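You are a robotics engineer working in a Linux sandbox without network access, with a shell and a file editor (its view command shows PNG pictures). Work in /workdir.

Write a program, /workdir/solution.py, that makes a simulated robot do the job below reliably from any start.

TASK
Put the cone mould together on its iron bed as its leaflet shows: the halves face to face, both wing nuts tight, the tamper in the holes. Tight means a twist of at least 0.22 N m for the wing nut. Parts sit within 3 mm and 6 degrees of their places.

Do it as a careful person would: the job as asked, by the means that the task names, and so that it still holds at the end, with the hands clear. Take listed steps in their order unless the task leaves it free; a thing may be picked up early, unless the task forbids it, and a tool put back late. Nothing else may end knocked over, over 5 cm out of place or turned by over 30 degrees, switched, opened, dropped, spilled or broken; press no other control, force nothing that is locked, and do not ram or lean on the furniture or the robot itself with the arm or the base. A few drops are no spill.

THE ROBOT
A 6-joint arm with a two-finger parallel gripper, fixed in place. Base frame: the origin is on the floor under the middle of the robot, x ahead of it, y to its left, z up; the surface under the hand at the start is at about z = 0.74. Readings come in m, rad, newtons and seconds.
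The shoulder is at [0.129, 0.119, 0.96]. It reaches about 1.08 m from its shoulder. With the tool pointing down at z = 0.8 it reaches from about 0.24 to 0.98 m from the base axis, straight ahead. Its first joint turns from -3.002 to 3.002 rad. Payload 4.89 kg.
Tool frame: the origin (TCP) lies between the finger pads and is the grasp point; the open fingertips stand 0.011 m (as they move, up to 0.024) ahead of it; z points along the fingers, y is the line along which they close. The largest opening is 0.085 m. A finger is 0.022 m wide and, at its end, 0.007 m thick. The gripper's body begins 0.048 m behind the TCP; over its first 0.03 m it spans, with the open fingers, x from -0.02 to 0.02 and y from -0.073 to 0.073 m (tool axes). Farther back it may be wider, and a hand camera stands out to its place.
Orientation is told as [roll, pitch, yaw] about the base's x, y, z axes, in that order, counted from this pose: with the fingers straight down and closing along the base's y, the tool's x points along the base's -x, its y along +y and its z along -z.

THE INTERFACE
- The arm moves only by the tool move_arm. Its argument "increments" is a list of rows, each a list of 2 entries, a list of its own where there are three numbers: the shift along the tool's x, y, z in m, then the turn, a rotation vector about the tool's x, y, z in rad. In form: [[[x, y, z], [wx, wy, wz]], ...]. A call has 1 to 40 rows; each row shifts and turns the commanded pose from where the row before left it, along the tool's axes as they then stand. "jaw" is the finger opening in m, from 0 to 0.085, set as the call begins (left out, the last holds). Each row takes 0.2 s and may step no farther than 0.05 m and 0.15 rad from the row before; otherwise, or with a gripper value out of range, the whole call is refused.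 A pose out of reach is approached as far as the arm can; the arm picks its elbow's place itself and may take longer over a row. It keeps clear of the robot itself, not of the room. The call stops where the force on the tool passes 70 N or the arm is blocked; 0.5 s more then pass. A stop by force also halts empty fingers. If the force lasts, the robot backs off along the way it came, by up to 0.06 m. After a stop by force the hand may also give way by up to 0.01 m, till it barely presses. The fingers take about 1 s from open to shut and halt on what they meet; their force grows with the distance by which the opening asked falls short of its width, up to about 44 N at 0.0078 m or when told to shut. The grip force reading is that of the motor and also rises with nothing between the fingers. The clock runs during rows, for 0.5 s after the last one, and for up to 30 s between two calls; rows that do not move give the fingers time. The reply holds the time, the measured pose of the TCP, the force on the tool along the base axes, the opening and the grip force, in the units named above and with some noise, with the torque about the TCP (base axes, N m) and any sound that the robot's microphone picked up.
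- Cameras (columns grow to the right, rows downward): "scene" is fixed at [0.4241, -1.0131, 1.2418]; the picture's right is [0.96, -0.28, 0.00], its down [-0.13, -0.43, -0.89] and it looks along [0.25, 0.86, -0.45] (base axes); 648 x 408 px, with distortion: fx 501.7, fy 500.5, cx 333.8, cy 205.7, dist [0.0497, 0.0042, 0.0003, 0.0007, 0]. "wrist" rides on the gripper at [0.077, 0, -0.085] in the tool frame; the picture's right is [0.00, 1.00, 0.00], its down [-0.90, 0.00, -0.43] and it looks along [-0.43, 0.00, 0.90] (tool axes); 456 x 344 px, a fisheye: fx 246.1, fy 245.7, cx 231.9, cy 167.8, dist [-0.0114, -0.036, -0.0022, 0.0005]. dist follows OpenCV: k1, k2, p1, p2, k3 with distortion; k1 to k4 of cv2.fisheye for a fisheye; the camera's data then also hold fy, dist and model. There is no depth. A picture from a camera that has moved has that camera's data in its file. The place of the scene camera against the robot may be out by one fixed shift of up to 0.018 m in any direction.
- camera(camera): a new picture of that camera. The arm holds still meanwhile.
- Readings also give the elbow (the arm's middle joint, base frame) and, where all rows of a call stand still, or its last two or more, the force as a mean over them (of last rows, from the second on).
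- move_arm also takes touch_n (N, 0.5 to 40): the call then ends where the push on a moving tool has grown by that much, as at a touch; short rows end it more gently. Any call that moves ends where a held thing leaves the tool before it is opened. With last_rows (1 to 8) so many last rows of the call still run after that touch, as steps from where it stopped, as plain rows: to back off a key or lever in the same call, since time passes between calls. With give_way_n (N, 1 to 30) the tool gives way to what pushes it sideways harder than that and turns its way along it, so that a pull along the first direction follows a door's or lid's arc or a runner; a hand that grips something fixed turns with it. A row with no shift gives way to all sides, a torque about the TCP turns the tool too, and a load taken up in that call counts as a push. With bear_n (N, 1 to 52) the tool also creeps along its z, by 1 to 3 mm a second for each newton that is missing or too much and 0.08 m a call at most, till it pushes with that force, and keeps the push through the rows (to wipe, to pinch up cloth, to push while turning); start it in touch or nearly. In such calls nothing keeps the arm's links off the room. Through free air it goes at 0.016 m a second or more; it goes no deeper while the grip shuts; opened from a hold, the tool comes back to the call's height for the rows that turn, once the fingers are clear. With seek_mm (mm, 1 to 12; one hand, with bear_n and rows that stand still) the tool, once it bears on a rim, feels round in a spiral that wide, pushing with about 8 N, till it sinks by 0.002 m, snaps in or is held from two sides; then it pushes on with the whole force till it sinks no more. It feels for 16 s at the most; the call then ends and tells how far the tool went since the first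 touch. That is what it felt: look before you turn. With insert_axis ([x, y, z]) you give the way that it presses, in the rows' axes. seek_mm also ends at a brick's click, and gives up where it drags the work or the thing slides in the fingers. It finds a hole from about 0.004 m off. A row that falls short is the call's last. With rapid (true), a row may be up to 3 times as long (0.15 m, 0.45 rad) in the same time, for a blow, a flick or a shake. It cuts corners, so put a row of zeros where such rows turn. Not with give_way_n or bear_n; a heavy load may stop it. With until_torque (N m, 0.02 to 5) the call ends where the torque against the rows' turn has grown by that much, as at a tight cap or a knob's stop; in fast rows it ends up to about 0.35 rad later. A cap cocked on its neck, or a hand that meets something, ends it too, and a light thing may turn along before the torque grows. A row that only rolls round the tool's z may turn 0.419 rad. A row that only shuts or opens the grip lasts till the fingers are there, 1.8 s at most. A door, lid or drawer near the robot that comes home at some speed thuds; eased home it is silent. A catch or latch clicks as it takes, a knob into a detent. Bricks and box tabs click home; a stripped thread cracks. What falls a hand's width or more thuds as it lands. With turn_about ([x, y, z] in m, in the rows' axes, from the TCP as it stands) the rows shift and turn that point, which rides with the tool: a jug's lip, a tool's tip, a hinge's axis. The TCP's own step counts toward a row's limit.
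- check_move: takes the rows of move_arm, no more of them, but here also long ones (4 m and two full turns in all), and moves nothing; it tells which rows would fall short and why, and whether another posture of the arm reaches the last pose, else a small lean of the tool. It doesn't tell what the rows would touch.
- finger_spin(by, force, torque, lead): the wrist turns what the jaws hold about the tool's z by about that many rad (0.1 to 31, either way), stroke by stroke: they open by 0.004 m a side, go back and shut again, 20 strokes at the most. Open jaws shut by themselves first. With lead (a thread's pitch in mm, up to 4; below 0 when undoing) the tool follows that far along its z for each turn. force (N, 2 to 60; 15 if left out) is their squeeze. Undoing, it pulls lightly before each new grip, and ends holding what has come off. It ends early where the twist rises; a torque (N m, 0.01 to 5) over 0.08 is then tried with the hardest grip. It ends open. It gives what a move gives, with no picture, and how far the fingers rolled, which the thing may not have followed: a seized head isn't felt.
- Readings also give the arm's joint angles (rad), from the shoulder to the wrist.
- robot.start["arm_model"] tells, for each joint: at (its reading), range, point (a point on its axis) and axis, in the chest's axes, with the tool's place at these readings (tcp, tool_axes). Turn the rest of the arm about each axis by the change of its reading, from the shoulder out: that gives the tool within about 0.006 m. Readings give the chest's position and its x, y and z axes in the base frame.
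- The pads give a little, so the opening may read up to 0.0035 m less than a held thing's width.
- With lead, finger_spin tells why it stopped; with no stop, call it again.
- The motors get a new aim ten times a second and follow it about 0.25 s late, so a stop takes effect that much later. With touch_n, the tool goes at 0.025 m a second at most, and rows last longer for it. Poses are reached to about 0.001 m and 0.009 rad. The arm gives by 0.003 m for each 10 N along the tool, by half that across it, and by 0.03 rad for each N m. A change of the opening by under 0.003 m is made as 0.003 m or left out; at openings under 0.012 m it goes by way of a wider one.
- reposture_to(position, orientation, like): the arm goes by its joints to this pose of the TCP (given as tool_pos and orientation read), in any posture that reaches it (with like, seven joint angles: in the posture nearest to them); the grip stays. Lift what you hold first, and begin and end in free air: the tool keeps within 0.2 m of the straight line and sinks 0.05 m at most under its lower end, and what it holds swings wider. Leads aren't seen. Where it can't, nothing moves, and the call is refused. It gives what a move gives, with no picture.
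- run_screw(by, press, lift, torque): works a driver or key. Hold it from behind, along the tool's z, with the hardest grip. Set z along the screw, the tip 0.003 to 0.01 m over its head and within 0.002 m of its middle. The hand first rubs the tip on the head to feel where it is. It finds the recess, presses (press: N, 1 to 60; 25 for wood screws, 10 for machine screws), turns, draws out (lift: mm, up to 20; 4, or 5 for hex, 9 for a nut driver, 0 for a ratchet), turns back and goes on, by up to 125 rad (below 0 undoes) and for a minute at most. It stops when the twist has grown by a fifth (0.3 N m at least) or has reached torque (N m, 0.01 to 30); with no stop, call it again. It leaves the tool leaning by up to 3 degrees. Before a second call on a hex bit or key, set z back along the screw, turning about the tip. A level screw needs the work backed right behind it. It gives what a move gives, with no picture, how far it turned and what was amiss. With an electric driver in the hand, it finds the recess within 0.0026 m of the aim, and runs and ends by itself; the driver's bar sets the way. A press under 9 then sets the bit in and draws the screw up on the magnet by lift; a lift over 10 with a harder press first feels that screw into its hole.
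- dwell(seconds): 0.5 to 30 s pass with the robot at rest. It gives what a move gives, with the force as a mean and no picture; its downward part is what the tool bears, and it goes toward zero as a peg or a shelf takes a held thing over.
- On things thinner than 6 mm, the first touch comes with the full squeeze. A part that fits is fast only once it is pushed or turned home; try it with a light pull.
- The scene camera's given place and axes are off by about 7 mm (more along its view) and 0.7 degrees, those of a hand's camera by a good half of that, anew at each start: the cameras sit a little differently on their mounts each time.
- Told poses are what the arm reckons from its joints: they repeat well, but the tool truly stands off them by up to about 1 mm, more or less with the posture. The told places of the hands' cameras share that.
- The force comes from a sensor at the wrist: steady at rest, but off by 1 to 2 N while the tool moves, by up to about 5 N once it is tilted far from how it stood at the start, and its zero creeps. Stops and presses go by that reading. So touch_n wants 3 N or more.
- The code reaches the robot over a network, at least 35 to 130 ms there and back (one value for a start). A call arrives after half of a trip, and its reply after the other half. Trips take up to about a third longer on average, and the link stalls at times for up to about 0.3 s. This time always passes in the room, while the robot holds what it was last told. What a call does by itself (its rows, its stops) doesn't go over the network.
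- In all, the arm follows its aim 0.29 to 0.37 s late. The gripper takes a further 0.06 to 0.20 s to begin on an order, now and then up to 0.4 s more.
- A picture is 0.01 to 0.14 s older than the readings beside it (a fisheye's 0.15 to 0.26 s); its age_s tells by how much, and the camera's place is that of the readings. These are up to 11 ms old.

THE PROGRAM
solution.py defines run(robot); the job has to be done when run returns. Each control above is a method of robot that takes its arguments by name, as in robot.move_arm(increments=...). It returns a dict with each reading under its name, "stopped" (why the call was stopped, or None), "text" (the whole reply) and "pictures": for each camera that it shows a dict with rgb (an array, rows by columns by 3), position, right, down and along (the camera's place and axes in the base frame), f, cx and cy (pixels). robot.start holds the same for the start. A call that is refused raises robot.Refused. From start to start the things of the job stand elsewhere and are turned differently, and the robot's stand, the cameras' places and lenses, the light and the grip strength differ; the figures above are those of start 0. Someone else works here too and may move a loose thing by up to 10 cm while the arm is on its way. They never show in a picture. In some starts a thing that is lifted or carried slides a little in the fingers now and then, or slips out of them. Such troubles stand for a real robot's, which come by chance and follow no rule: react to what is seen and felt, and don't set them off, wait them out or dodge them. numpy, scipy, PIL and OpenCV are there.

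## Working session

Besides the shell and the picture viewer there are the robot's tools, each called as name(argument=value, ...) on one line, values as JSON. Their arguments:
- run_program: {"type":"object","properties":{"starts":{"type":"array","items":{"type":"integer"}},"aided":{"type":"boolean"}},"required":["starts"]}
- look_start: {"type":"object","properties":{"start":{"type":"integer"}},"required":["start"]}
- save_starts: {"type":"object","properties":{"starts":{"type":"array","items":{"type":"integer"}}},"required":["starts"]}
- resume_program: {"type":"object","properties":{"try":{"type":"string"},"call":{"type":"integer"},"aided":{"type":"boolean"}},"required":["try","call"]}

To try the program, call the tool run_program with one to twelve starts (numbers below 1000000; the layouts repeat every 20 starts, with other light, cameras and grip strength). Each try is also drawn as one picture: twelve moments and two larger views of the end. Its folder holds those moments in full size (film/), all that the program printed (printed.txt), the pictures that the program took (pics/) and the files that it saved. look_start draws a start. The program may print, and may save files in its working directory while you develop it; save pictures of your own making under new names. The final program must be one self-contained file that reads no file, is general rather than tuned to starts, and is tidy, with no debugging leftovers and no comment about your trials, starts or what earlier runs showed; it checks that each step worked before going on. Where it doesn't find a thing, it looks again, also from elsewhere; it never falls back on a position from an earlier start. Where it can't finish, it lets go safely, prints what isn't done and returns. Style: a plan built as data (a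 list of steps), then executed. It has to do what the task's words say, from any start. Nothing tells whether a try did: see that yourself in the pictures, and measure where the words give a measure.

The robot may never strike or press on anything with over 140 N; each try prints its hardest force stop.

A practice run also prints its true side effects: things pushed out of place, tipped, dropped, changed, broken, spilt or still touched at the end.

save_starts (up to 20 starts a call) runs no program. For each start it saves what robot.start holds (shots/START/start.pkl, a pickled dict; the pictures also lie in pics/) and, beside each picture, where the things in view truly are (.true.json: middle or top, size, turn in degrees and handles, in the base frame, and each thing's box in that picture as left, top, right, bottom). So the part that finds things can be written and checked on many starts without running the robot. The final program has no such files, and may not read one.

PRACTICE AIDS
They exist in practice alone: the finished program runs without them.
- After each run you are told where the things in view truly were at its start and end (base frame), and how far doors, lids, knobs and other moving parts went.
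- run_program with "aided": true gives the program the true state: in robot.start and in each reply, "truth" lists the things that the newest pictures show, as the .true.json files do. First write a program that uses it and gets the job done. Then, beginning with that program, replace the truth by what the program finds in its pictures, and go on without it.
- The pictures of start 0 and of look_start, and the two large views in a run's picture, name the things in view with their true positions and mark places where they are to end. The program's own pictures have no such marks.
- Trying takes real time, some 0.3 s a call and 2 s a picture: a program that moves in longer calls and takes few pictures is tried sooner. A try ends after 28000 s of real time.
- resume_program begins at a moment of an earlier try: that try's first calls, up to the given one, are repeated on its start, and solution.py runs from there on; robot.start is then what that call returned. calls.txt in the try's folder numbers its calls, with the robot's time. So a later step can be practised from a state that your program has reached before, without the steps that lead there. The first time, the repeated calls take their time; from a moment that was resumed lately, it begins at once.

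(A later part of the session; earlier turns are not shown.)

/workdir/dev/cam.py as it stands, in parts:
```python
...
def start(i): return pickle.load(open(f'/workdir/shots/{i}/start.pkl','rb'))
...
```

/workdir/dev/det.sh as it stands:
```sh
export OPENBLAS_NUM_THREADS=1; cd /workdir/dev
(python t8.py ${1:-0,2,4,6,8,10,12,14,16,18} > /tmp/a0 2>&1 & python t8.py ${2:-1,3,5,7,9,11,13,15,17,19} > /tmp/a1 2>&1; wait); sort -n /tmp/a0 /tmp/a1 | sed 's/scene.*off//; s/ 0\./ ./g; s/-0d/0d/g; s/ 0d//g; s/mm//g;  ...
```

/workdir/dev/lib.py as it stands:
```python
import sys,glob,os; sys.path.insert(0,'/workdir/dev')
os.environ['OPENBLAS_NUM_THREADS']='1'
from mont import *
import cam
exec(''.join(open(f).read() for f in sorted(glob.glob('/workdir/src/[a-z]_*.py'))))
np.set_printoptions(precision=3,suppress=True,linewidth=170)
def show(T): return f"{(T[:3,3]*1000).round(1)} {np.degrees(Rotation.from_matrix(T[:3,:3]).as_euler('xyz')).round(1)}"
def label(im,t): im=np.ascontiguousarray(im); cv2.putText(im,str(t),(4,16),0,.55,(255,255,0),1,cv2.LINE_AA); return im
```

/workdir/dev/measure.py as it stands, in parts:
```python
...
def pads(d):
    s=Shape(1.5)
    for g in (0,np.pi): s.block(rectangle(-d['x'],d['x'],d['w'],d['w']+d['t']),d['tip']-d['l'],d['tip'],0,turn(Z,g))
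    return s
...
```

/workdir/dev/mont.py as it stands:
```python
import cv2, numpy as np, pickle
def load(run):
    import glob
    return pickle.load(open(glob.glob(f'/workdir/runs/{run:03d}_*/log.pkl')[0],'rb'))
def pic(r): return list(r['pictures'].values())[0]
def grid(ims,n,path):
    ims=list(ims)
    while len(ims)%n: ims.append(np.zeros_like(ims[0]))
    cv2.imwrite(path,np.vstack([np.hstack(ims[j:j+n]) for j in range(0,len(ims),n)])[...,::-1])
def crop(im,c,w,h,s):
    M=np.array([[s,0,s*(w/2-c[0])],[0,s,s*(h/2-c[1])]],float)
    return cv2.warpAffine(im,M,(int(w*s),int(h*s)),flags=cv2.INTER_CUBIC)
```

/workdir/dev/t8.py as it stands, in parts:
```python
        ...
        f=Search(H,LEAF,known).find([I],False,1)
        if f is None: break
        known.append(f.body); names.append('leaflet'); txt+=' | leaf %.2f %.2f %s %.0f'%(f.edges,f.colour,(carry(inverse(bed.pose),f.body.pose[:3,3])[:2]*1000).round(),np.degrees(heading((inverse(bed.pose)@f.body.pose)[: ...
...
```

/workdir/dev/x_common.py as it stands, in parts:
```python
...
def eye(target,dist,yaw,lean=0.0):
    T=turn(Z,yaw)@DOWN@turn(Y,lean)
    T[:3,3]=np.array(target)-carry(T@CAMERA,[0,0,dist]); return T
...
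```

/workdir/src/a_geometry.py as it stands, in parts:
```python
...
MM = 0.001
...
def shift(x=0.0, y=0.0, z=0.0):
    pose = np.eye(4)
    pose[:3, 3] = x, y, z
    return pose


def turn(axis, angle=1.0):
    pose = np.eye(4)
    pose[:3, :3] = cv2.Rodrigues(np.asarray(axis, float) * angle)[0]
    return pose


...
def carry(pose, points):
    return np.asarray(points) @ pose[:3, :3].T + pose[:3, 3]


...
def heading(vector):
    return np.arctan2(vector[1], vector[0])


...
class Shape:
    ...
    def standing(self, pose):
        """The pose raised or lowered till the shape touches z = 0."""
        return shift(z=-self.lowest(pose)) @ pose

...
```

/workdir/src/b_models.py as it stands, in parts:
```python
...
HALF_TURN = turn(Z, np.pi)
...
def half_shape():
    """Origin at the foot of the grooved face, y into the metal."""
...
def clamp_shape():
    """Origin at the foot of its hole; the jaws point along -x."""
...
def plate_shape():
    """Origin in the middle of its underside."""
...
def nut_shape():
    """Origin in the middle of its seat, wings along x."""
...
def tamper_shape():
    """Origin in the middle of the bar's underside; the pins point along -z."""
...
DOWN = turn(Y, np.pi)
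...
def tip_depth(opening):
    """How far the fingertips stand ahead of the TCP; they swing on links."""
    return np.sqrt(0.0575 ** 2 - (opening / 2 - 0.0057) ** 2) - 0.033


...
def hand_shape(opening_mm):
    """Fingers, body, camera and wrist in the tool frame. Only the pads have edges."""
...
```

```bash
cd /workdir; for f in dev/x[1-8].py dev/sheet.py dev/t9.py; do echo "#### $f"; cat $f; done; ls runs runs/016* | head -50
```

```text
#### dev/x1.py
def run(robot):
    h,W=setup(robot); calibrate(h,W); bed=W['bed'][0]; allb=sum(W.values(),[])
    for k,half in enumerate(W['half']):
        goal=bed.pose@turn(Z,np.pi*k)@(shift(0,0.0,.014) if k==0 else shift(0,.019,.020))
        gs=[grip((0,.008,.046),a,0,.022,.016) for a in (0,np.pi)]
        cost=[max(abs(h.arm.solve(T@g)[0][5]) if h.arm.solve(T@g) else 9 for T in (half.pose,goal)) for g in gs]; g=gs[int(np.argmin(cost))]
        T=half.pose@g; regard(h,W,half,heading(-T[:3,0])); T=half.pose@g
        h.move(shift(z=.05)@T,jaw=.04); h.move(T,stride=.015,still=1); say(h,'at'); print(h.weigh())
        h.jaws(0,1); say(h,'shut'); held=inverse(h.pose)@half.pose; snap(h,'shut')
        h.move(shift(z=.03)@h.pose,stride=.01); print('weight',h.weigh())
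        goto(h,shift(z=.05)@goal@inverse(held),0.9); v=snap(h,'hover')
        hb=Body(half.shape,held,np.array([.003,.0005,.003,.01,.05,.01])); print(refine({hb:[in_hand(v)]}).values(),difference(hb.pose,held)*1000)
        half.pose=h.pose@hb.pose; old=bed.pose; bed.anchor=old; print(refine({bed:[v]},allb,(2,1.5,1,1,.7)).values(),difference(bed.pose,old)*1000)
        goal=bed.pose@turn(Z,np.pi*k)@(shift(0,-0.001,.014) if k==0 else shift(0,.019,.020)); T=goal@inverse(hb.pose)
        h.settle(shift(z=.009)@T); say(h,'settled'); print(difference(h.pose,T)*1000); snap(h,'settled')
        h.move(shift(z=-.012)@h.pose,stride=.002,touch_n=5); say(h,'touch'); print(difference(h.pose,T)*1000,h.weigh())
        h.jaws(.021,3); say(h,'open'); h.move(shift(z=.06)@h.pose,stride=.015,still=2); half.pose=goal; half.anchor=goal; v=snap(h,'placed'); snap(h,'placed',1)
        print(refine({half:[v]},allb).values(),show(inverse(bed.pose)@half.pose))
    T=bed.pose@grip((0,0,.024),0 if h.pose[:3,1]@bed.pose[:3,1]>0 else np.pi,0,0,.032)
    h.move(shift(z=.06)@T,jaw=.08,still=3); h.settle(T)
    for w in (.066,.056,.046,.038,0):
        h.jaws(w,2); say(h,'squeeze'); snap(h,'squeeze')
    h.jaws(.042,3); say(h,'open'); h.jaws(0,2); say(h,'again'); h.jaws(.042,3)
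    h.move(shift(z=.07)@h.pose,stride=.015,still=2,jaw=.085); v=snap(h,'both'); snap(h,'both',1)
    for k,half in enumerate(W['half']): half.pose=half.anchor=bed.pose@turn(Z,np.pi*k)@shift(z=.014)
    print(refine({b:[v] for b in W['half']+[bed]},allb).values())
    for half in W['half']: print(show(inverse(bed.pose)@half.pose))
    pickle.dump((h.mount,{k:[b.pose for b in v] for k,v in W.items()}),open('state.pkl','wb'))
#### dev/x2.py
def fetch(h,W,b,gs,goal,opening,lift=.05):
    cost=[max(abs(h.arm.solve(T@g)[0][5]) if h.arm.solve(T@g) else 9 for T in (b.pose,goal)) for g in gs]; g=gs[int(np.argmin(cost))]
    T=b.pose@g; regard(h,W,b,heading(-T[:3,0])); T=b.pose@g
    h.move(shift(z=.05)@T,jaw=opening); h.move(T,stride=.015,still=1); print(h.weigh())
    h.jaws(0,1); say(h,'shut'); held=inverse(h.pose)@b.pose
    h.move(shift(z=.03)@h.pose,stride=.01); print('weight',h.weigh())
    goto(h,shift(z=lift)@goal@inverse(held),0.92); v=snap(h,'hover')
    hb=Body(b.shape,held,np.array([.003,.0005,.003,.01,.05,.01])); print(refine({hb:[in_hand(v)]}).values(),difference(hb.pose,held)*1000)
    bed=W['bed'][0]; b.pose=h.pose@hb.pose; old=bed.pose; bed.anchor=old; print(refine({bed:[v]},sum(W.values(),[]),(2,1.5,1,1,.7)).values(),difference(bed.pose,old)*1000)
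    return hb.pose
def run(robot):
    h,W=restore(robot); bed=W['bed'][0]; allb=sum(W.values(),[])
    for k,b in enumerate(W['clamp']):
        rel=turn(Z,np.pi*k)@shift(.088,0,.020)
        held=fetch(h,W,b,[grip((-.010,0,.034),a,0,.02,.048) for a in (0,np.pi)],bed.pose@rel,.07,.075)
        T=bed.pose@rel@inverse(held)
        h.settle(shift(z=.066)@T); say(h,'settled'); print(difference(h.pose,T)*1000); snap(h,'settled')
        for z in (.055,.044,.034,.010,-.002):
            ok=h.move(shift(z=z-(h.pose[2,3]-T[2,3]))@h.pose,stride=.003,touch_n=6); say(h,'down'); print(difference(h.pose,T)*1000,h.weigh()); snap(h,'down')
            if not ok: break
        h.jaws(.056,3); say(h,'open'); h.move(shift(z=.07)@h.pose,stride=.015,still=2); b.pose=b.anchor=bed.pose@rel; v=snap(h,'placed'); snap(h,'placed',1)
        print(refine({b:[v]},allb).values(),show(inverse(bed.pose)@b.pose))
    store(h,W)
#### dev/x3.py
def run(robot):
    h,W=restore(robot); bed=W['bed'][0]; allb=sum(W.values(),[])
    b=W['plate'][0]; rel=shift(0,0,.060)
    held=fetch(h,W,b,[grip((0,0,.010),a,0,.0085,.042) for a in (0,np.pi)],bed.pose@rel,.06,.04)
    T=bed.pose@rel@inverse(held)
    h.settle(shift(z=.026)@T); say(h,'settled'); print(difference(h.pose,T)*1000); snap(h,'settled')
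    for z in (.015,-.003):
        ok=h.move(shift(z=z-(h.pose[2,3]-T[2,3]))@h.pose,stride=.003,touch_n=6); say(h,'down'); print(difference(h.pose,T)*1000,h.weigh()); snap(h,'down')
        if not ok: break
    h.jaws(.056,3); h.move(shift(z=.07)@h.pose,stride=.015,still=2); b.pose=b.anchor=bed.pose@rel; v=snap(h,'placed')
    print(refine({b:[v]},allb).values(),show(inverse(bed.pose)@b.pose))
    for k,b in enumerate(W['nut']):
        C=cloud(W,b); opts=[]
        if b.pose[2,1]<0: b.pose=b.anchor=b.pose@HALF_TURN
        spot=[(.64,-.42),(.62,-.30)][k]; off=np.radians([0,22][k])
        for tilt in np.radians([40,45,50,55]):
            for flip in (0,1):
                g=tipgrip((0,0,.0178),tilt,flip,0,0,.039)
                down=np.sign((b.pose@g)[2,0]); g=g@shift(.005*down,0,.0045)
                for yaw in np.arange(12)*np.pi/6:
                    goal=shift(*spot,.74+.0083*np.sin(off))@turn(Z,yaw)@turn(X,off)
                    r=min(room(h,b.pose@g,.05,C),room(h,goal@g,.05,C))
                    if r>0: opts.append((min(r,.012)-.002*abs(h.arm.solve(goal@g)[0][5]-h.arm.solve(b.pose@g)[0][5]),r,tilt,flip,yaw,g,goal))
        _,r,tilt,flip,yaw,g,goal=max(opts,key=lambda o:o[0]); print('plan',len(opts),r,np.degrees(tilt),flip,yaw)
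        T=b.pose@g; regard(h,W,b,heading(np.cross(T[:3,1],Z)),.14); T=b.pose@g
        goto(h,shift(z=.04)@T,.88); h.jaws(.05,3); v=snap(h,'lean'); old=b.pose; b.anchor=old
        print(refine({b:[v]},allb).values(),difference(b.pose,old)*1000); T=b.pose@g
        h.settle(T,.015); say(h,'at'); snap(h,'at'); h.jaws(0,1); say(h,'shut'); held=inverse(h.pose)@b.pose; snap(h,'shut'); snap(h,'shut',1)
        h.move(shift(z=.03)@h.pose,stride=.01)
        goto(h,shift(z=.03)@goal@g,.86); v=snap(h,'hover')
        hb=Body(b.shape,held,np.array([.003,.0005,.003,.05,.2,.05])); print(refine({hb:[in_hand(v)]}).values(),difference(hb.pose,held)*1000)
        T=goal@inverse(hb.pose); h.move(shift(z=.005)@T,stride=.01); h.move(shift(z=-.002)@T,stride=.002,touch_n=3); say(h,'touch');  print(difference(h.pose,T)*1000)
        snap(h,'touch',1); h.jaws(.05,3); snap(h,'open'); h.move(shift(z=.04)@h.pose,stride=.01,still=2)
        b.pose=b.anchor=shift(*spot,.74)@turn(Z,yaw); regard(h,W,b,heading(np.cross(h.pose[:3,1],Z)),.14)
    store(h,W)
#### dev/x4.py
def roll(h,angle,step=.3,lead=0.0,**k):
    n=int(abs(angle)/step)+1
    return h.rows([[0,0,lead*angle/n/2/np.pi,0,0,angle/n]]*n,**k)
def run(robot):
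    h,W=restore(robot); bed=W['bed'][0]; allb=sum(W.values(),[])
    W['plate'][0].pose=bed.pose@shift(0,0,.060); b=W['nut'][0]; b.pose=b.anchor=shift(.639,-.420,.7397)@turn(Z,np.radians(89)); b.slack=FLAT
    gs=[tipgrip((0,0,.0178),0,f,0,.011,.039) for f in (0,1)]
    g=min(gs,key=lambda g:abs(h.arm.solve(b.pose@g)[0][5])); T=b.pose@g
    goto(h,shift(z=.03)@T,.85); v=snap(h,'over'); print(refine({b:[v]},allb).values(),show(b.pose)); T=b.pose@g
    h.settle(T,.015); h.jaws(0,1); say(h,'shut'); held=inverse(h.pose)@b.pose
    goals=[bed.pose@shift(-.088,0,.0835)@turn(Z,a) for a in np.arange(24)*np.pi/12]
    goal=min(goals,key=lambda G:abs(h.arm.solve(G@g)[0][5]+2.4) if h.arm.solve(G@g) else 9)
    goto(h,shift(z=.012)@goal@g,.9); v=snap(h,'hover')
    hb=Body(b.shape,held,np.array([.003,.0005,.003,.05,.05,.05])); print(refine({hb:[in_hand(v)]}).values(),difference(hb.pose,held)*1000)
    b.pose=h.pose@hb.pose; old=bed.pose; bed.anchor=old; print(refine({bed:[v]},allb,(2,1.5,1,1,.7)).values(),difference(bed.pose,old)*1000)
    goal=bed.pose@inverse(old)@goal; T=goal@inverse(hb.pose)
    h.settle(shift(z=.003)@T); say(h,'settled'); snap(h,'settled'); print(h.weigh())
    h.move(shift(z=-.012)@h.pose,stride=.002,touch_n=4); say(h,'touch'); print(difference(h.pose,T)*1000,h.weigh()); snap(h,'touch'); snap(h,'touch',1)
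    for i in range(5):
        roll(h,1.0,.2,bear_n=4); say(h,'roll'); print(difference(h.pose,T)[:3]*1000,h.reply['joint angles'][-1])
    snap(h,'rolled')
    h.rows([[0,0,-.001,0,0,0]]*4,touch_n=5); say(h,'pull'); print(difference(h.pose,T)[:3]*1000,h.weigh()); snap(h,'pull')
    store(h,W)
#### dev/x5.py
def roll(h,angle,step=.3,lead=0.0,**k):
    n=int(abs(angle)/step)+1
    return h.rows([[0,0,lead*angle/n/2/np.pi,0,0,angle/n]]*n,**k)
def upright(h,p):
    return shift(*p)@turn(Z,heading(-h.pose[:3,0]))@DOWN
def run(robot):
    h,W=restore(robot); stud=np.array([.7752,-.4281]); z=.8476
    h.jaws(.05,1); h.move(upright(h,[*stud,z]))
    for i in range(22):
        roll(h,-np.pi,.4); h.move(upright(h,[*stud,z]),still=1); h.jaws(0,1); say(h,'shut'); yaw=heading(h.pose[:3,0])
        ok=roll(h,np.pi,.25,.00125,until_torque=.25); say(h,'turned'); z-=.000625
        if i%4==0: snap(h,'turned')
        if not ok:
            h.weigh(); say(h,'rest')
            for tq in (.3,.3,.45,.6,.8):
                roll(h,.6,.03,until_torque=tq); say(h,'tq %s'%tq); h.weigh(); say(h,'  rest')
                h.jaws(.05,1); say(h,'  open'); snap(h,'tight'); h.jaws(0,1); say(h,'  shut')
            break
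        h.jaws(.05,1)
    h.jaws(.05,1); h.move(shift(z=.06)@h.pose,still=2); snap(h,'end'); snap(h,'end',1)
#### dev/x6.py
def roll(h,angle,step=.3,lead=0.0,**k):
    n=int(abs(angle)/step)+1
    return h.rows([[0,0,lead*angle/n/2/np.pi,0,0,angle/n]]*n,**k)
def upright(h,p):
    return shift(*p)@turn(Z,heading(-h.pose[:3,0]))@DOWN
def run(robot):
    h,W=restore(robot); stud=np.array([.7752,-.4281]); z=.8405; total=0
    for i in range(6):
        h.jaws(.05,1); roll(h,-np.pi,.4); h.move(upright(h,[*stud,z]),still=1); h.jaws(0,1); say(h,'shut'); z-=.000625
        for k in range(10):
            roll(h,np.pi/10,.08,.00125); total+=np.pi/10; moving=h.reply['wrist_torque'][2]; h.weigh(); print('%.2f'%total,moving,h.reply['wrist_torque'],h.force,h.opening,h.reply['orientation'][2],h.reply['text'].split('\n')[-1] if 'hear' in h.reply['text'] or 'sound' in h.reply['text'] else '')
            if abs(moving)>.7: break
        snap(h,'s%d'%i,1)
        if abs(moving)>.7: break
    h.jaws(.05,1); snap(h,'open'); h.move(shift(z=.06)@h.pose,still=2); snap(h,'end'); snap(h,'end',1)
#### dev/x7.py
def pingrip(theta,flip):
    # tool at theta from +y toward +z in the tamper's frame
    y0=-.0075; z0=-.0105-(.0086-y0)*np.tan(theta)
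    mid=np.array([0,y0+.011*np.sin(theta),z0-.011*np.cos(theta)])
    return tipgrip(mid,np.pi/2-theta,flip,0,0,.0275)
def run(robot):
    h,W=restore(robot); bed=W['bed'][0]; allb=sum(W.values(),[]); W['plate'][0].pose=bed.pose@shift(0,0,.060)
    rest=W['rest'][0]; b=W['tamper'][0]
    regard(h,W,rest,0.2,.2); regard(h,W,rest,1.4,.2)
    if b.pose[2,1]<0: b.pose=b.anchor=b.pose@HALF_TURN
    C=cloud(W,b); opts=[]; tau=np.radians(35)
    for theta in np.radians([20]):
        for flip in (0,1):
            g=pingrip(theta,flip)
            for k in (0,1):
                goal=rest.pose@turn(Z,np.pi*k)@shift(0,-.009,.0425)@turn(X,tau)@shift(0,.009,0)
                r=room(h,b.pose@g,.036,C),room(h,goal@g,.036,C); print(flip,k,r)
                opts.append((min(r),g,goal))
    r,g,goal=max(opts,key=lambda o:o[0])
    T=b.pose@g; regard(h,W,b,heading(np.cross(T[:3,1],Z)),.15); T=b.pose@g
    goto(h,T@shift(z=-.04),.88); h.jaws(.036,3); v=snap(h,'lean')
    h.move(T@shift(z=-.02),T,stride=.008,still=2); say(h,'at'); snap(h,'at'); h.jaws(0,1); say(h,'shut'); held=inverse(h.pose)@b.pose; snap(h,'shut')
    h.move(shift(z=.03)@h.pose,stride=.01); print(h.weigh())
    goto(h,shift(z=.05)@goal@g,.88); v=snap(h,'hover')
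    hb=Body(b.shape,held,np.array([.003,.0005,.003,.02,.1,.02])); print(refine({hb:[in_hand(v)]}).values(),difference(hb.pose,held)*1000)
    T=goal@inverse(hb.pose); h.move(shift(z=.006)@T,stride=.01); h.move(shift(z=-.003)@T,stride=.002,touch_n=3); say(h,'touch');  print(difference(h.pose,T)*1000)
    snap(h,'touch'); snap(h,'touch',1); h.jaws(.036,4); say(h,'open'); snap(h,'open'); snap(h,'open',1); h.move(h.pose@shift(z=-.05),stride=.01,still=2); say(h,'out'); snap(h,'out')
    b.pose=b.anchor=goal@shift(0,-.009,0)@turn(X,-tau)@shift(0,.009,0); b.slack=FLAT
    print(show(b.pose))
    goal=bed.pose@shift(0,0,.070)
    held=fetch(h,W,b,[grip((0,0,.018),a,0,.013,.018) for a in (0,np.pi)],goal,.04,.05)
    T=goal@inverse(held); h.settle(shift(z=.04)@T); h.move(shift(z=.012)@T,stride=.008,touch_n=5); say(h,'down');  h.move(shift(z=-.003)@T,stride=.003,touch_n=4); say(h,'down'); print(difference(h.pose,T)*1000)
    h.jaws(.04,2); h.move(shift(z=.07)@h.pose,stride=.015,still=2); b.pose=b.anchor=goal; v=snap(h,'placed'); snap(h,'placed',1)
    print(refine({b:[v]},allb).values(),show(inverse(bed.pose)@b.pose))
#### dev/x8.py
def run(robot):
    h=Hand(robot); out=dict(start=robot.start,views=[],truth=[])
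    T=[t for t in robot.start['truth'] if from_truth(t)]; c=np.mean([t['centre'] for t in T],0); c[2]=TABLE_Z
    sp=Space(h.arm,np.zeros((0,3))); az=heading(c-h.arm.points[0]); leaf=None
    def shot(P):
        R=None if P is None else sp.route(h.pose,P,.085)
        if R is None: print('no route'); return []
        if not h.move(*R,still=2) or apart(h.pose,P)[0]>.003: say(h,'shot')
        r=robot.camera(camera='wrist'); out['views'].append((r['pictures']['wrist'],h.pose,h.opening)); out['truth'].append(r['truth']); return r['truth']
    for k,d in enumerate((0,.9,-.9,1.8,-1.8)):
        if k>2 and leaf: break
        for t in shot(sp.vantage(c,.41,az+d)):
            if t['name']=='mould leaflet': leaf=t
    if leaf is None: print('no leaflet'); pickle.dump(out,open('survey.pkl','wb')); return
    L=shift(*leaf['centre'][:2],.74)@turn(Z,np.radians(leaf['yaw']))
    S=leaflet_shape(); sp=Space(h.arm,np.vstack([carry(L@shift(x,-.0965),np.vstack([S.skin,S.points])) for x in (0,-.45,.45)]))
    bed=L@shift(.029,-.248)@turn(Z,np.radians(-2)); out['bed']=bed; az=heading(bed[:3,1])
    for d in (-1.57,-.5,.5,1.57): shot(sp.vantage(bed[:3,3]+[0,0,.02],.25,az+d))
    for x,y,d in ((-.22,0,.8),(-.17,-.14,0),(0,-.15,-.6),(.15,-.1,0)): shot(sp.vantage(carry(bed,[x,y,0]),.25,az+d))
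    pickle.dump(out,open('survey.pkl','wb'))
#### dev/sheet.py
import sys; sys.path.insert(0,'/workdir/dev')
from mont import *
# sheet.py run [tags or indices] ; crops around the fingers
run=int(sys.argv[1]); L=load(run); sel=sys.argv[2].split(',') if len(sys.argv)>2 else None
w,h,s,n=[float(x) for x in sys.argv[3].split(',')] if len(sys.argv)>3 else (300,230,1.6,3)
ims=[]
for i,e in enumerate(L):
    if sel and sel!=['all'] and not (e['tag'] in sel or str(i) in sel): continue
    p=e['picture']; c=(232,225) if p['model']=='fisheye' else (float(sys.argv[4]),float(sys.argv[5])) if len(sys.argv)>4 else (410,260)
    im=crop(p['rgb'],c,w,h,s) if p['model']=='fisheye' else crop(p['rgb'],c,w/1.5,h/1.5,s*1.5)
    im=cv2.resize(im,(int(w*s),int(h*s)))
    cv2.putText(im,f"{i} {e['tag']}",(4,16),0,.55,(255,255,0),1,cv2.LINE_AA); ims.append(im)
grid(ims,int(n),'/workdir/v/a.png'); print(len(ims),[(i,e['tag']) for i,e in enumerate(L)])
#### dev/t9.py
from data import *
def zoom(v,b,s=7,w=64,others=()):
    c=v.project(carry(b.pose,b.shape.middle)); im=crop(v.picture['rgb'],c,w,w,s); im2=im.copy()
    t=Trace(b,v,list(others),2.0)
    for p in (v.project(carry(b.pose,t.points))-c+w/2)*s: cv2.circle(im2,(int(round(p[0])),int(round(p[1]))),1,(255,0,255),-1)
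    return im,im2
if __name__=='__main__':
    L=load(8); print([(i,e['tag']) for i,e in enumerate(L)])
    print(open(glob.glob('/workdir/runs/008_*/printed.txt')[0]).read()[-1800:][:900])
    print([t for t in cam.truth(0) if t['name']=='wing nut'][0])
    S=found(0); ims=[]
    views=[View(e['picture'],e['tool'],e['opening'],e['mount']) for e in L if e['tool'] is not None]; tags=[e['tag'] for e in L if e['tool'] is not None]
    t=[t for t in cam.truth(0) if t['name']=='wing nut' and t['centre'][0]>.7][0]
    k=tags.index('lean'); b=from_truth(t); b.slack=FREE; vs=views[k-1:k+1]; print(refine({b:vs}).values(),show(b.pose))
    for v in vs: ims+=zoom(v,b,5,90)
    k=len(tags)-1; b=Body(SH['nut'],shift(.639,-.420,.74)@turn(Z,np.radians(89)),FLAT)
    L=load(9); e=L[0]; vs=[views[k],View(e['picture'],e['tool'],e['opening'],e['mount'])]; print(refine({b:vs}).values(),show(b.pose))
    for v in vs: ims+=zoom(v,b,5,90)
    grid(ims,4,'/workdir/v/a.png')
runs:
002_start0
003_start0
004_start0
005_start0
006_start0
007_start0
008_start0
009_start0
010_start0
011_start0
012_start0
013_start0
013_start1
013_start2
013_start3
013_start4
013_start5
013_start6
013_start7
013_start8
013_start9
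014_start0
014_start13
015_start105
015_start126
015_start147
015_start168
015_start189
015_start21
015_start42
015_start63
015_start84
016_start210
016_start231
016_start252
016_start274
016_start295
016_start316
016_start337
016_start358
016_start379

runs/016_start210:
calls.txt
film
film.png
pics
printed.txt
solution.py
```

View /workdir/start0/pics/000_scene.png

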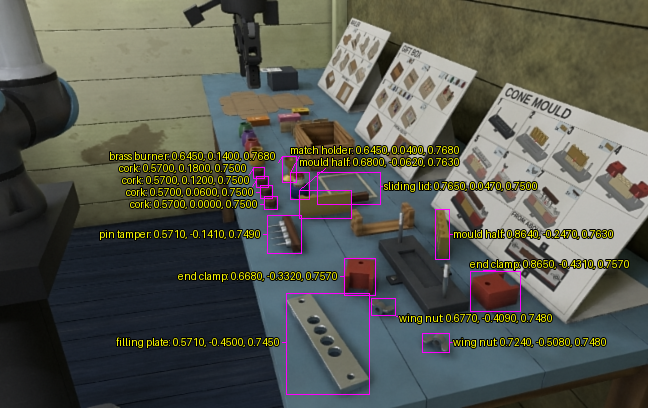

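```bash
cd /workdir/dev; sed -i 's/        if f is None: break$/        if f is None or f.edges<.5: break/' t8.py; bash det.sh 3 1; cat > t10.py <<'EOF'
from data import *
ims=[]
for i in range(20):
    F=pickle.load(open('/workdir/dev/found%d.pkl'%i,'rb')); bed=F['things'][0][1]
    txt='%2d bed r%.2f %s y%.0f|'%(i,np.hypot(bed[0,3]-.129,bed[1,3]-.119),bed[:2,3].round(2),np.degrees(heading(bed[:3,0])))
    for n,T in F['things']:
        if n in('bed','rest','leaflet'): continue
        up=T[2,:3]; k=np.abs(up).argmax(); lean=np.degrees(np.arccos(min(1,abs(up[k]))))
        txt+=' %s%s%s%s'%(n[0],'+-'[int(up[k]<0)],'xyz'[k],'' if lean<4 else '(%.0f)'%lean)
    print(txt)
EOF
python t10.py
```

```text
1 18|bed .60 q .64 pads .87|leaf .89 .98 [-70. 154.] 1|rest .68 .91|half .82 .92 .6|half .73 .92 .4|clamp .79 .90 1.2|clamp .68 .90 1.2|plate .73 .91 .3|tamper .69 .90 L 1.0|nut .57 .98 1.4 -1d|nut .70 .98 .6 1d t 18
3 9|bed .57 q .60 pads .80|leaf .90 .98 [ 46. -185.] 180|rest .72 .85|half .75 .95 .8|half .72 .87 .7|clamp .75 .84 1.4|clamp .65 .90 1.5 1d|plate .84 .99 1.0|tamper .56 .87 L 1.2|nut .53 .94 .9|nut .58 .96 1.0 -2d t 18
 0 bed r0.79 [ 0.78 -0.34] y-90| h+z h+z c+z c+z p+z t+y n+y n+y
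 1 bed r0.62 [0.44 0.66] y-45| h+z h+z c+z c+z p+z t+y(10) n+y n+y
 2 bed r0.68 [0.43 0.73] y135| h+z h+z c+z c+z p+z t+y(21) n+y n+y
 3 bed r0.62 [0.43 0.66] y135| h+z h+z c+z c+z p+z t+y(12) n+y n+y
 4 bed r0.77 [0.54 0.77] y135| h+z h+z c+z c+z p+z t+y(8) n+y n+y
 5 bed r0.72 [0.5  0.73] y135| h+z h+z c+z c+z p+z t+y n+y n+y
 6 bed r0.68 [0.43 0.73] y135| h+z h+z c+z c+z p+z t+y n+y n+y
 7 bed r0.67 [0.47 0.7 ] y135| h+z h+z c+z c+z p+z t+y n+y n+y
 8 bed r0.68 [0.43 0.73] y135| h+z h+z c+z c+z p+z t+y n+y n+y
 9 bed r0.68 [0.43 0.73] y-45| h+z h+z c+z c+z p+z t+y n+y n+y
10 bed r0.62 [0.43 0.66] y135| h+z h+z c+z c+z p+z t+y(20) n+y n+y
11 bed r0.63 [0.29 0.72] y180| h+z h+z c+z c+z p+z t+y n+y n+y
12 bed r0.71 [0.54 0.7 ] y-45| h+z h+z c+z c+z p+z t+y(4) n+y n+y
13 bed r0.68 [0.59 0.62] y180| h+z h+z c+z c+z p+z t+y n+y n+y
14 bed r0.67 [0.47 0.7 ] y135| h+z h+z c+z c+z p+z t+z(8) n+y n+y
15 bed r0.63 [0.29 0.72] y0| h+z h+z c+z c+z p+z t+y n+y n+y
16 bed r0.65 [0.54 0.63] y135| h+z h+z c+z c+z p+z t+y n+y n+y
17 bed r0.80 [0.92 0.16] y90| h+z h+z c+z c+z p+z t+y n+y n+y
18 bed r0.71 [0.54 0.7 ] y135| h+z h+z c+z c+z p+z t+y n+y n+y
19 bed r0.69 [0.43 0.73] y135| h+z h+z c+z c+z p+z t+y n+y n+y
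```

```bash
cd /workdir; df -h . | tail -1; python - <<'EOF'
import pickle
s=pickle.load(open('/workdir/shots/0/start.pkl','rb')); print(s['arm_model']['range']); print(s.keys())
EOF
cat > src/f_kinds.py <<'EOF'


# ------------------------------------------------------------------ how the parts lie and are held

@dataclass(eq=False)
class Grip:
    """The tool's pose in a part's frame and the width between the pads. A fine grip will do for assembly."""
    pose: np.ndarray
    width: float
    cost: float
    fine: bool


def grips(centre, closing, side, width, depth, angles=range(0, 360, 15), aside=0.0, cost=0.0, fine=()):
    """The hand comes from the side, turned by each angle about the closing axis, till its tips are depth past the centre."""
    frame = shift(*np.multiply(centre, MM))
    frame[:3, :3] = np.c_[np.cross(side, closing), closing, -side]
    tips = shift(aside * MM, 0, depth * MM - tip_depth(width * MM))
    return [Grip(frame @ turn(Y, np.radians(angle)) @ tips @ flip, width * MM, cost, angle in fine)
            for angle in angles for flip in (np.eye(4), HALF_TURN)]


def pin_grips(angle, side):
    """On the tamper's two inner pins, clear of their collars."""
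    sine, cosine = np.sin(np.radians(angle)), np.cos(np.radians(angle))
    return [grip for less in (0, 2.5) for grip in grips(
        (0, 0, -9 - (13 + 8.6 * sine) / cosine), side * X, side * Y, 28.2, (7.5 - 11 * abs(sine)) / cosine - less,
        [angle], cost=abs(angle - 20) / 30 + less / 3)]


@dataclass(eq=False)
class Kind:
    """stances: how it lies by itself; propped: how else it may be found; twins: turns that leave it the same."""
    name: str
    shape: Shape
    stances: list
    twins: list
    grips: list
    propped: list = field(default_factory=list)

    def __post_init__(self):
        self.stances, self.propped = ([self.shape.standing(s) for s in group] for group in (self.stances, self.propped))


UPRIGHT, ON_SIDE, UPSIDE_DOWN, ON_END = np.eye(4), turn(X, np.pi / 2), turn(X, np.pi), turn(Y, np.pi / 2)
STEEP = (0, 15, 345)
HALF = Kind("mould half", half_shape(), [UPRIGHT, ON_SIDE, ON_SIDE.T, UPSIDE_DOWN, ON_END, ON_END.T], [UPRIGHT], [
    *grips((0, 8, 30), Y, Z, 16, 6, fine=STEEP),
    *grips((0, 8, 30), Y, Z, 16, -4, cost=0.6, fine=STEEP),
    *grips((25, 8, 30), Y, Z, 16, 6, cost=1.5), *grips((-25, 8, 30), Y, Z, 16, 6, cost=1.5),
    *grips((0, 8, 23), Z, Y, 46, 5), *grips((0, 8, 23), Z, Y, 46, -3, cost=0.6)])
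CLAMP = Kind("end clamp", clamp_shape(), [UPRIGHT, ON_SIDE, ON_END, ON_END.T], [UPRIGHT, UPSIDE_DOWN], [
    *grips((-10, 0, 17), Y, Z, 47.6, 3, fine=(*STEEP, 165, 180, 195)),
    *grips((-10, 0, 17), Y, Z, 47.6, -6, cost=0.6, fine=(0, 180)),
    *grips((-9.6, 0, 17), X, Z, 44.2, -3, (0, 180), cost=1),
    *grips((-15.5, 20, 17), X, Z, 56, 3, cost=1.5), *grips((-15.5, -20, 17), X, Z, 56, 3, cost=1.5),
    *grips((-10, 0, 17), Z, Y, 34, 0)])
PLATE = Kind("filling plate", plate_shape(), [UPRIGHT], [UPRIGHT, HALF_TURN, UPSIDE_DOWN, UPSIDE_DOWN @ HALF_TURN], [
    *[grip for x in (0, -25, 25) for grip in grips((x, 0, 4.85), Y, Z, 41.8, 3.4, (0, 180), cost=abs(x) / 25, fine=(0, 180))],
    *[grip for x in (0, -25, 25, -50, 50) for grip in grips((x, 0, 4.85), Y, Z, 41.8, 0.5, cost=1 + abs(x) / 25)]],
    propped=[ON_SIDE])
NUT = Kind("wing nut", nut_shape(), [ON_SIDE, UPRIGHT], [UPRIGHT, HALF_TURN], [
    *grips((0, 0, 17.8), X, Z, 39, 11, [0], fine=[0]),
    *[grip for sign in (1, -1) for grip in grips((0, 0, 17.8), X, Z, 39, 4.5, sign * np.arange(35, 60, 5), -5 * sign)],
    *grips((0, 0, 17.8), X, Z, 39, 6.5, (90, 270)), *grips((0, 0, 17.8), X, Z, 39, 3.5, cost=1),
    *grips((0, 0, 10), Z, Y, 20, 6, (0, 180), cost=1), *grips((0, 0, 10), Z, Y, 20, 3, cost=1.5),
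    *grips((0, 0, 5), Y, Z, 16.5, 1, [0], cost=0.5)])
TAMPER = Kind("pin tamper", tamper_shape(), [ON_SIDE, UPSIDE_DOWN], [UPRIGHT, HALF_TURN], [
    *grips((0, 0, 9), Y, Z, 17, 4.3, (*STEEP, 30, 330), fine=STEEP),
    *[grip for x in (-25, 25) for grip in grips((x, 0, 9), Y, Z, 17, 4.3, STEEP, cost=1, fine=[0])],
    *[grip for angle in (-45, -30, -15, 0, 10, 20, 30) for side in (1, -1) for grip in pin_grips(angle, side)],
    *[grip for side in (1, -1) for grip in grips((0, 8.5 * side, 4.3), Z, side * Y, 26.7, 5.5, [0], cost=1.5)],
    *[grip for x in (-60, 60) for grip in grips((x, 0, 8.8), Z, Y, 17.7, 4, cost=2)]],
    propped=[UPRIGHT])
EOF
cat > dev/t11.py <<'EOF'
from data import *
def pingrip(theta,flip):
    y0=-.0075; z0=-.0105-(.0086-y0)*np.tan(theta)
    mid=np.array([0,y0+.011*np.sin(theta),z0-.011*np.cos(theta)])
    return shift(*mid)@turn(X,-(np.pi/2-theta))@turn(Z,np.pi/2)@DOWN@shift(0,0,-tip_depth(.0275))@turn(Z,np.pi*flip)
print(show(pingrip(np.radians(20),0)),'|',show(pingrip(np.radians(20),1)))
for s in (1,-1): print([show(g.pose) for g in pin_grips(20,s)[:2]])
for g in NUT.grips[2:22:4]:
    for st in (NUT.stances[0],NUT.stances[0]@HALF_TURN,NUT.stances[1]):
        T=st@g.pose; print('%.0f %.1f'%(np.degrees(np.arccos(-T[2,2])),carry(T,np.vstack(hand_shape(39).corners[:4]))[:,2].min()*1000),end=' | ')
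    print()
print([len(k.grips) for k in (HALF,CLAMP,PLATE,NUT,TAMPER)])
EOF
cd dev; python t11.py
```

```text
/dev/vda        252G  2.0G   80G   3% /
[[-2.96706, 2.96706], [-1.65806, 1.95477], [0.0, 0.0], [0.03491, 2.86234], [-1.15192, 4.76475], [-2.96706, 2.96706], [-3.05433, 3.05433]]
dict_keys(['stopped', 'text', 'time', 'tool_pos', 'orientation', 'wrist_force', 'wrist_torque', 'width', 'grasp_force', 'joint angles', 'elbow', 'chest position', 'chest axes', 'pictures', 'arm_model'])
[ -0.    18.75 -18.51] [-180.  -70.  -90.] | [ -0.    18.75 -18.51] [-180.   70.   90.]
['[  0.    18.71 -19.16] [180.  70.  90.]', '[  0.    18.71 -19.16] [180. -70. -90.]']
['[  0.   -18.71 -19.16] [180.  70. -90.]', '[  0.   -18.71 -19.16] [180. -70.  90.]']
125 -24.1 | 55 0.4 | 35 4.9 | 
135 -26.7 | 45 0.5 | 45 3.3 | 
145 -28.3 | 35 0.8 | 55 2.1 | 
50 0.4 | 130 -25.5 | 40 4.1 | 
40 0.6 | 140 -27.6 | 50 2.7 | 
[288, 244, 252, 128, 178]
```

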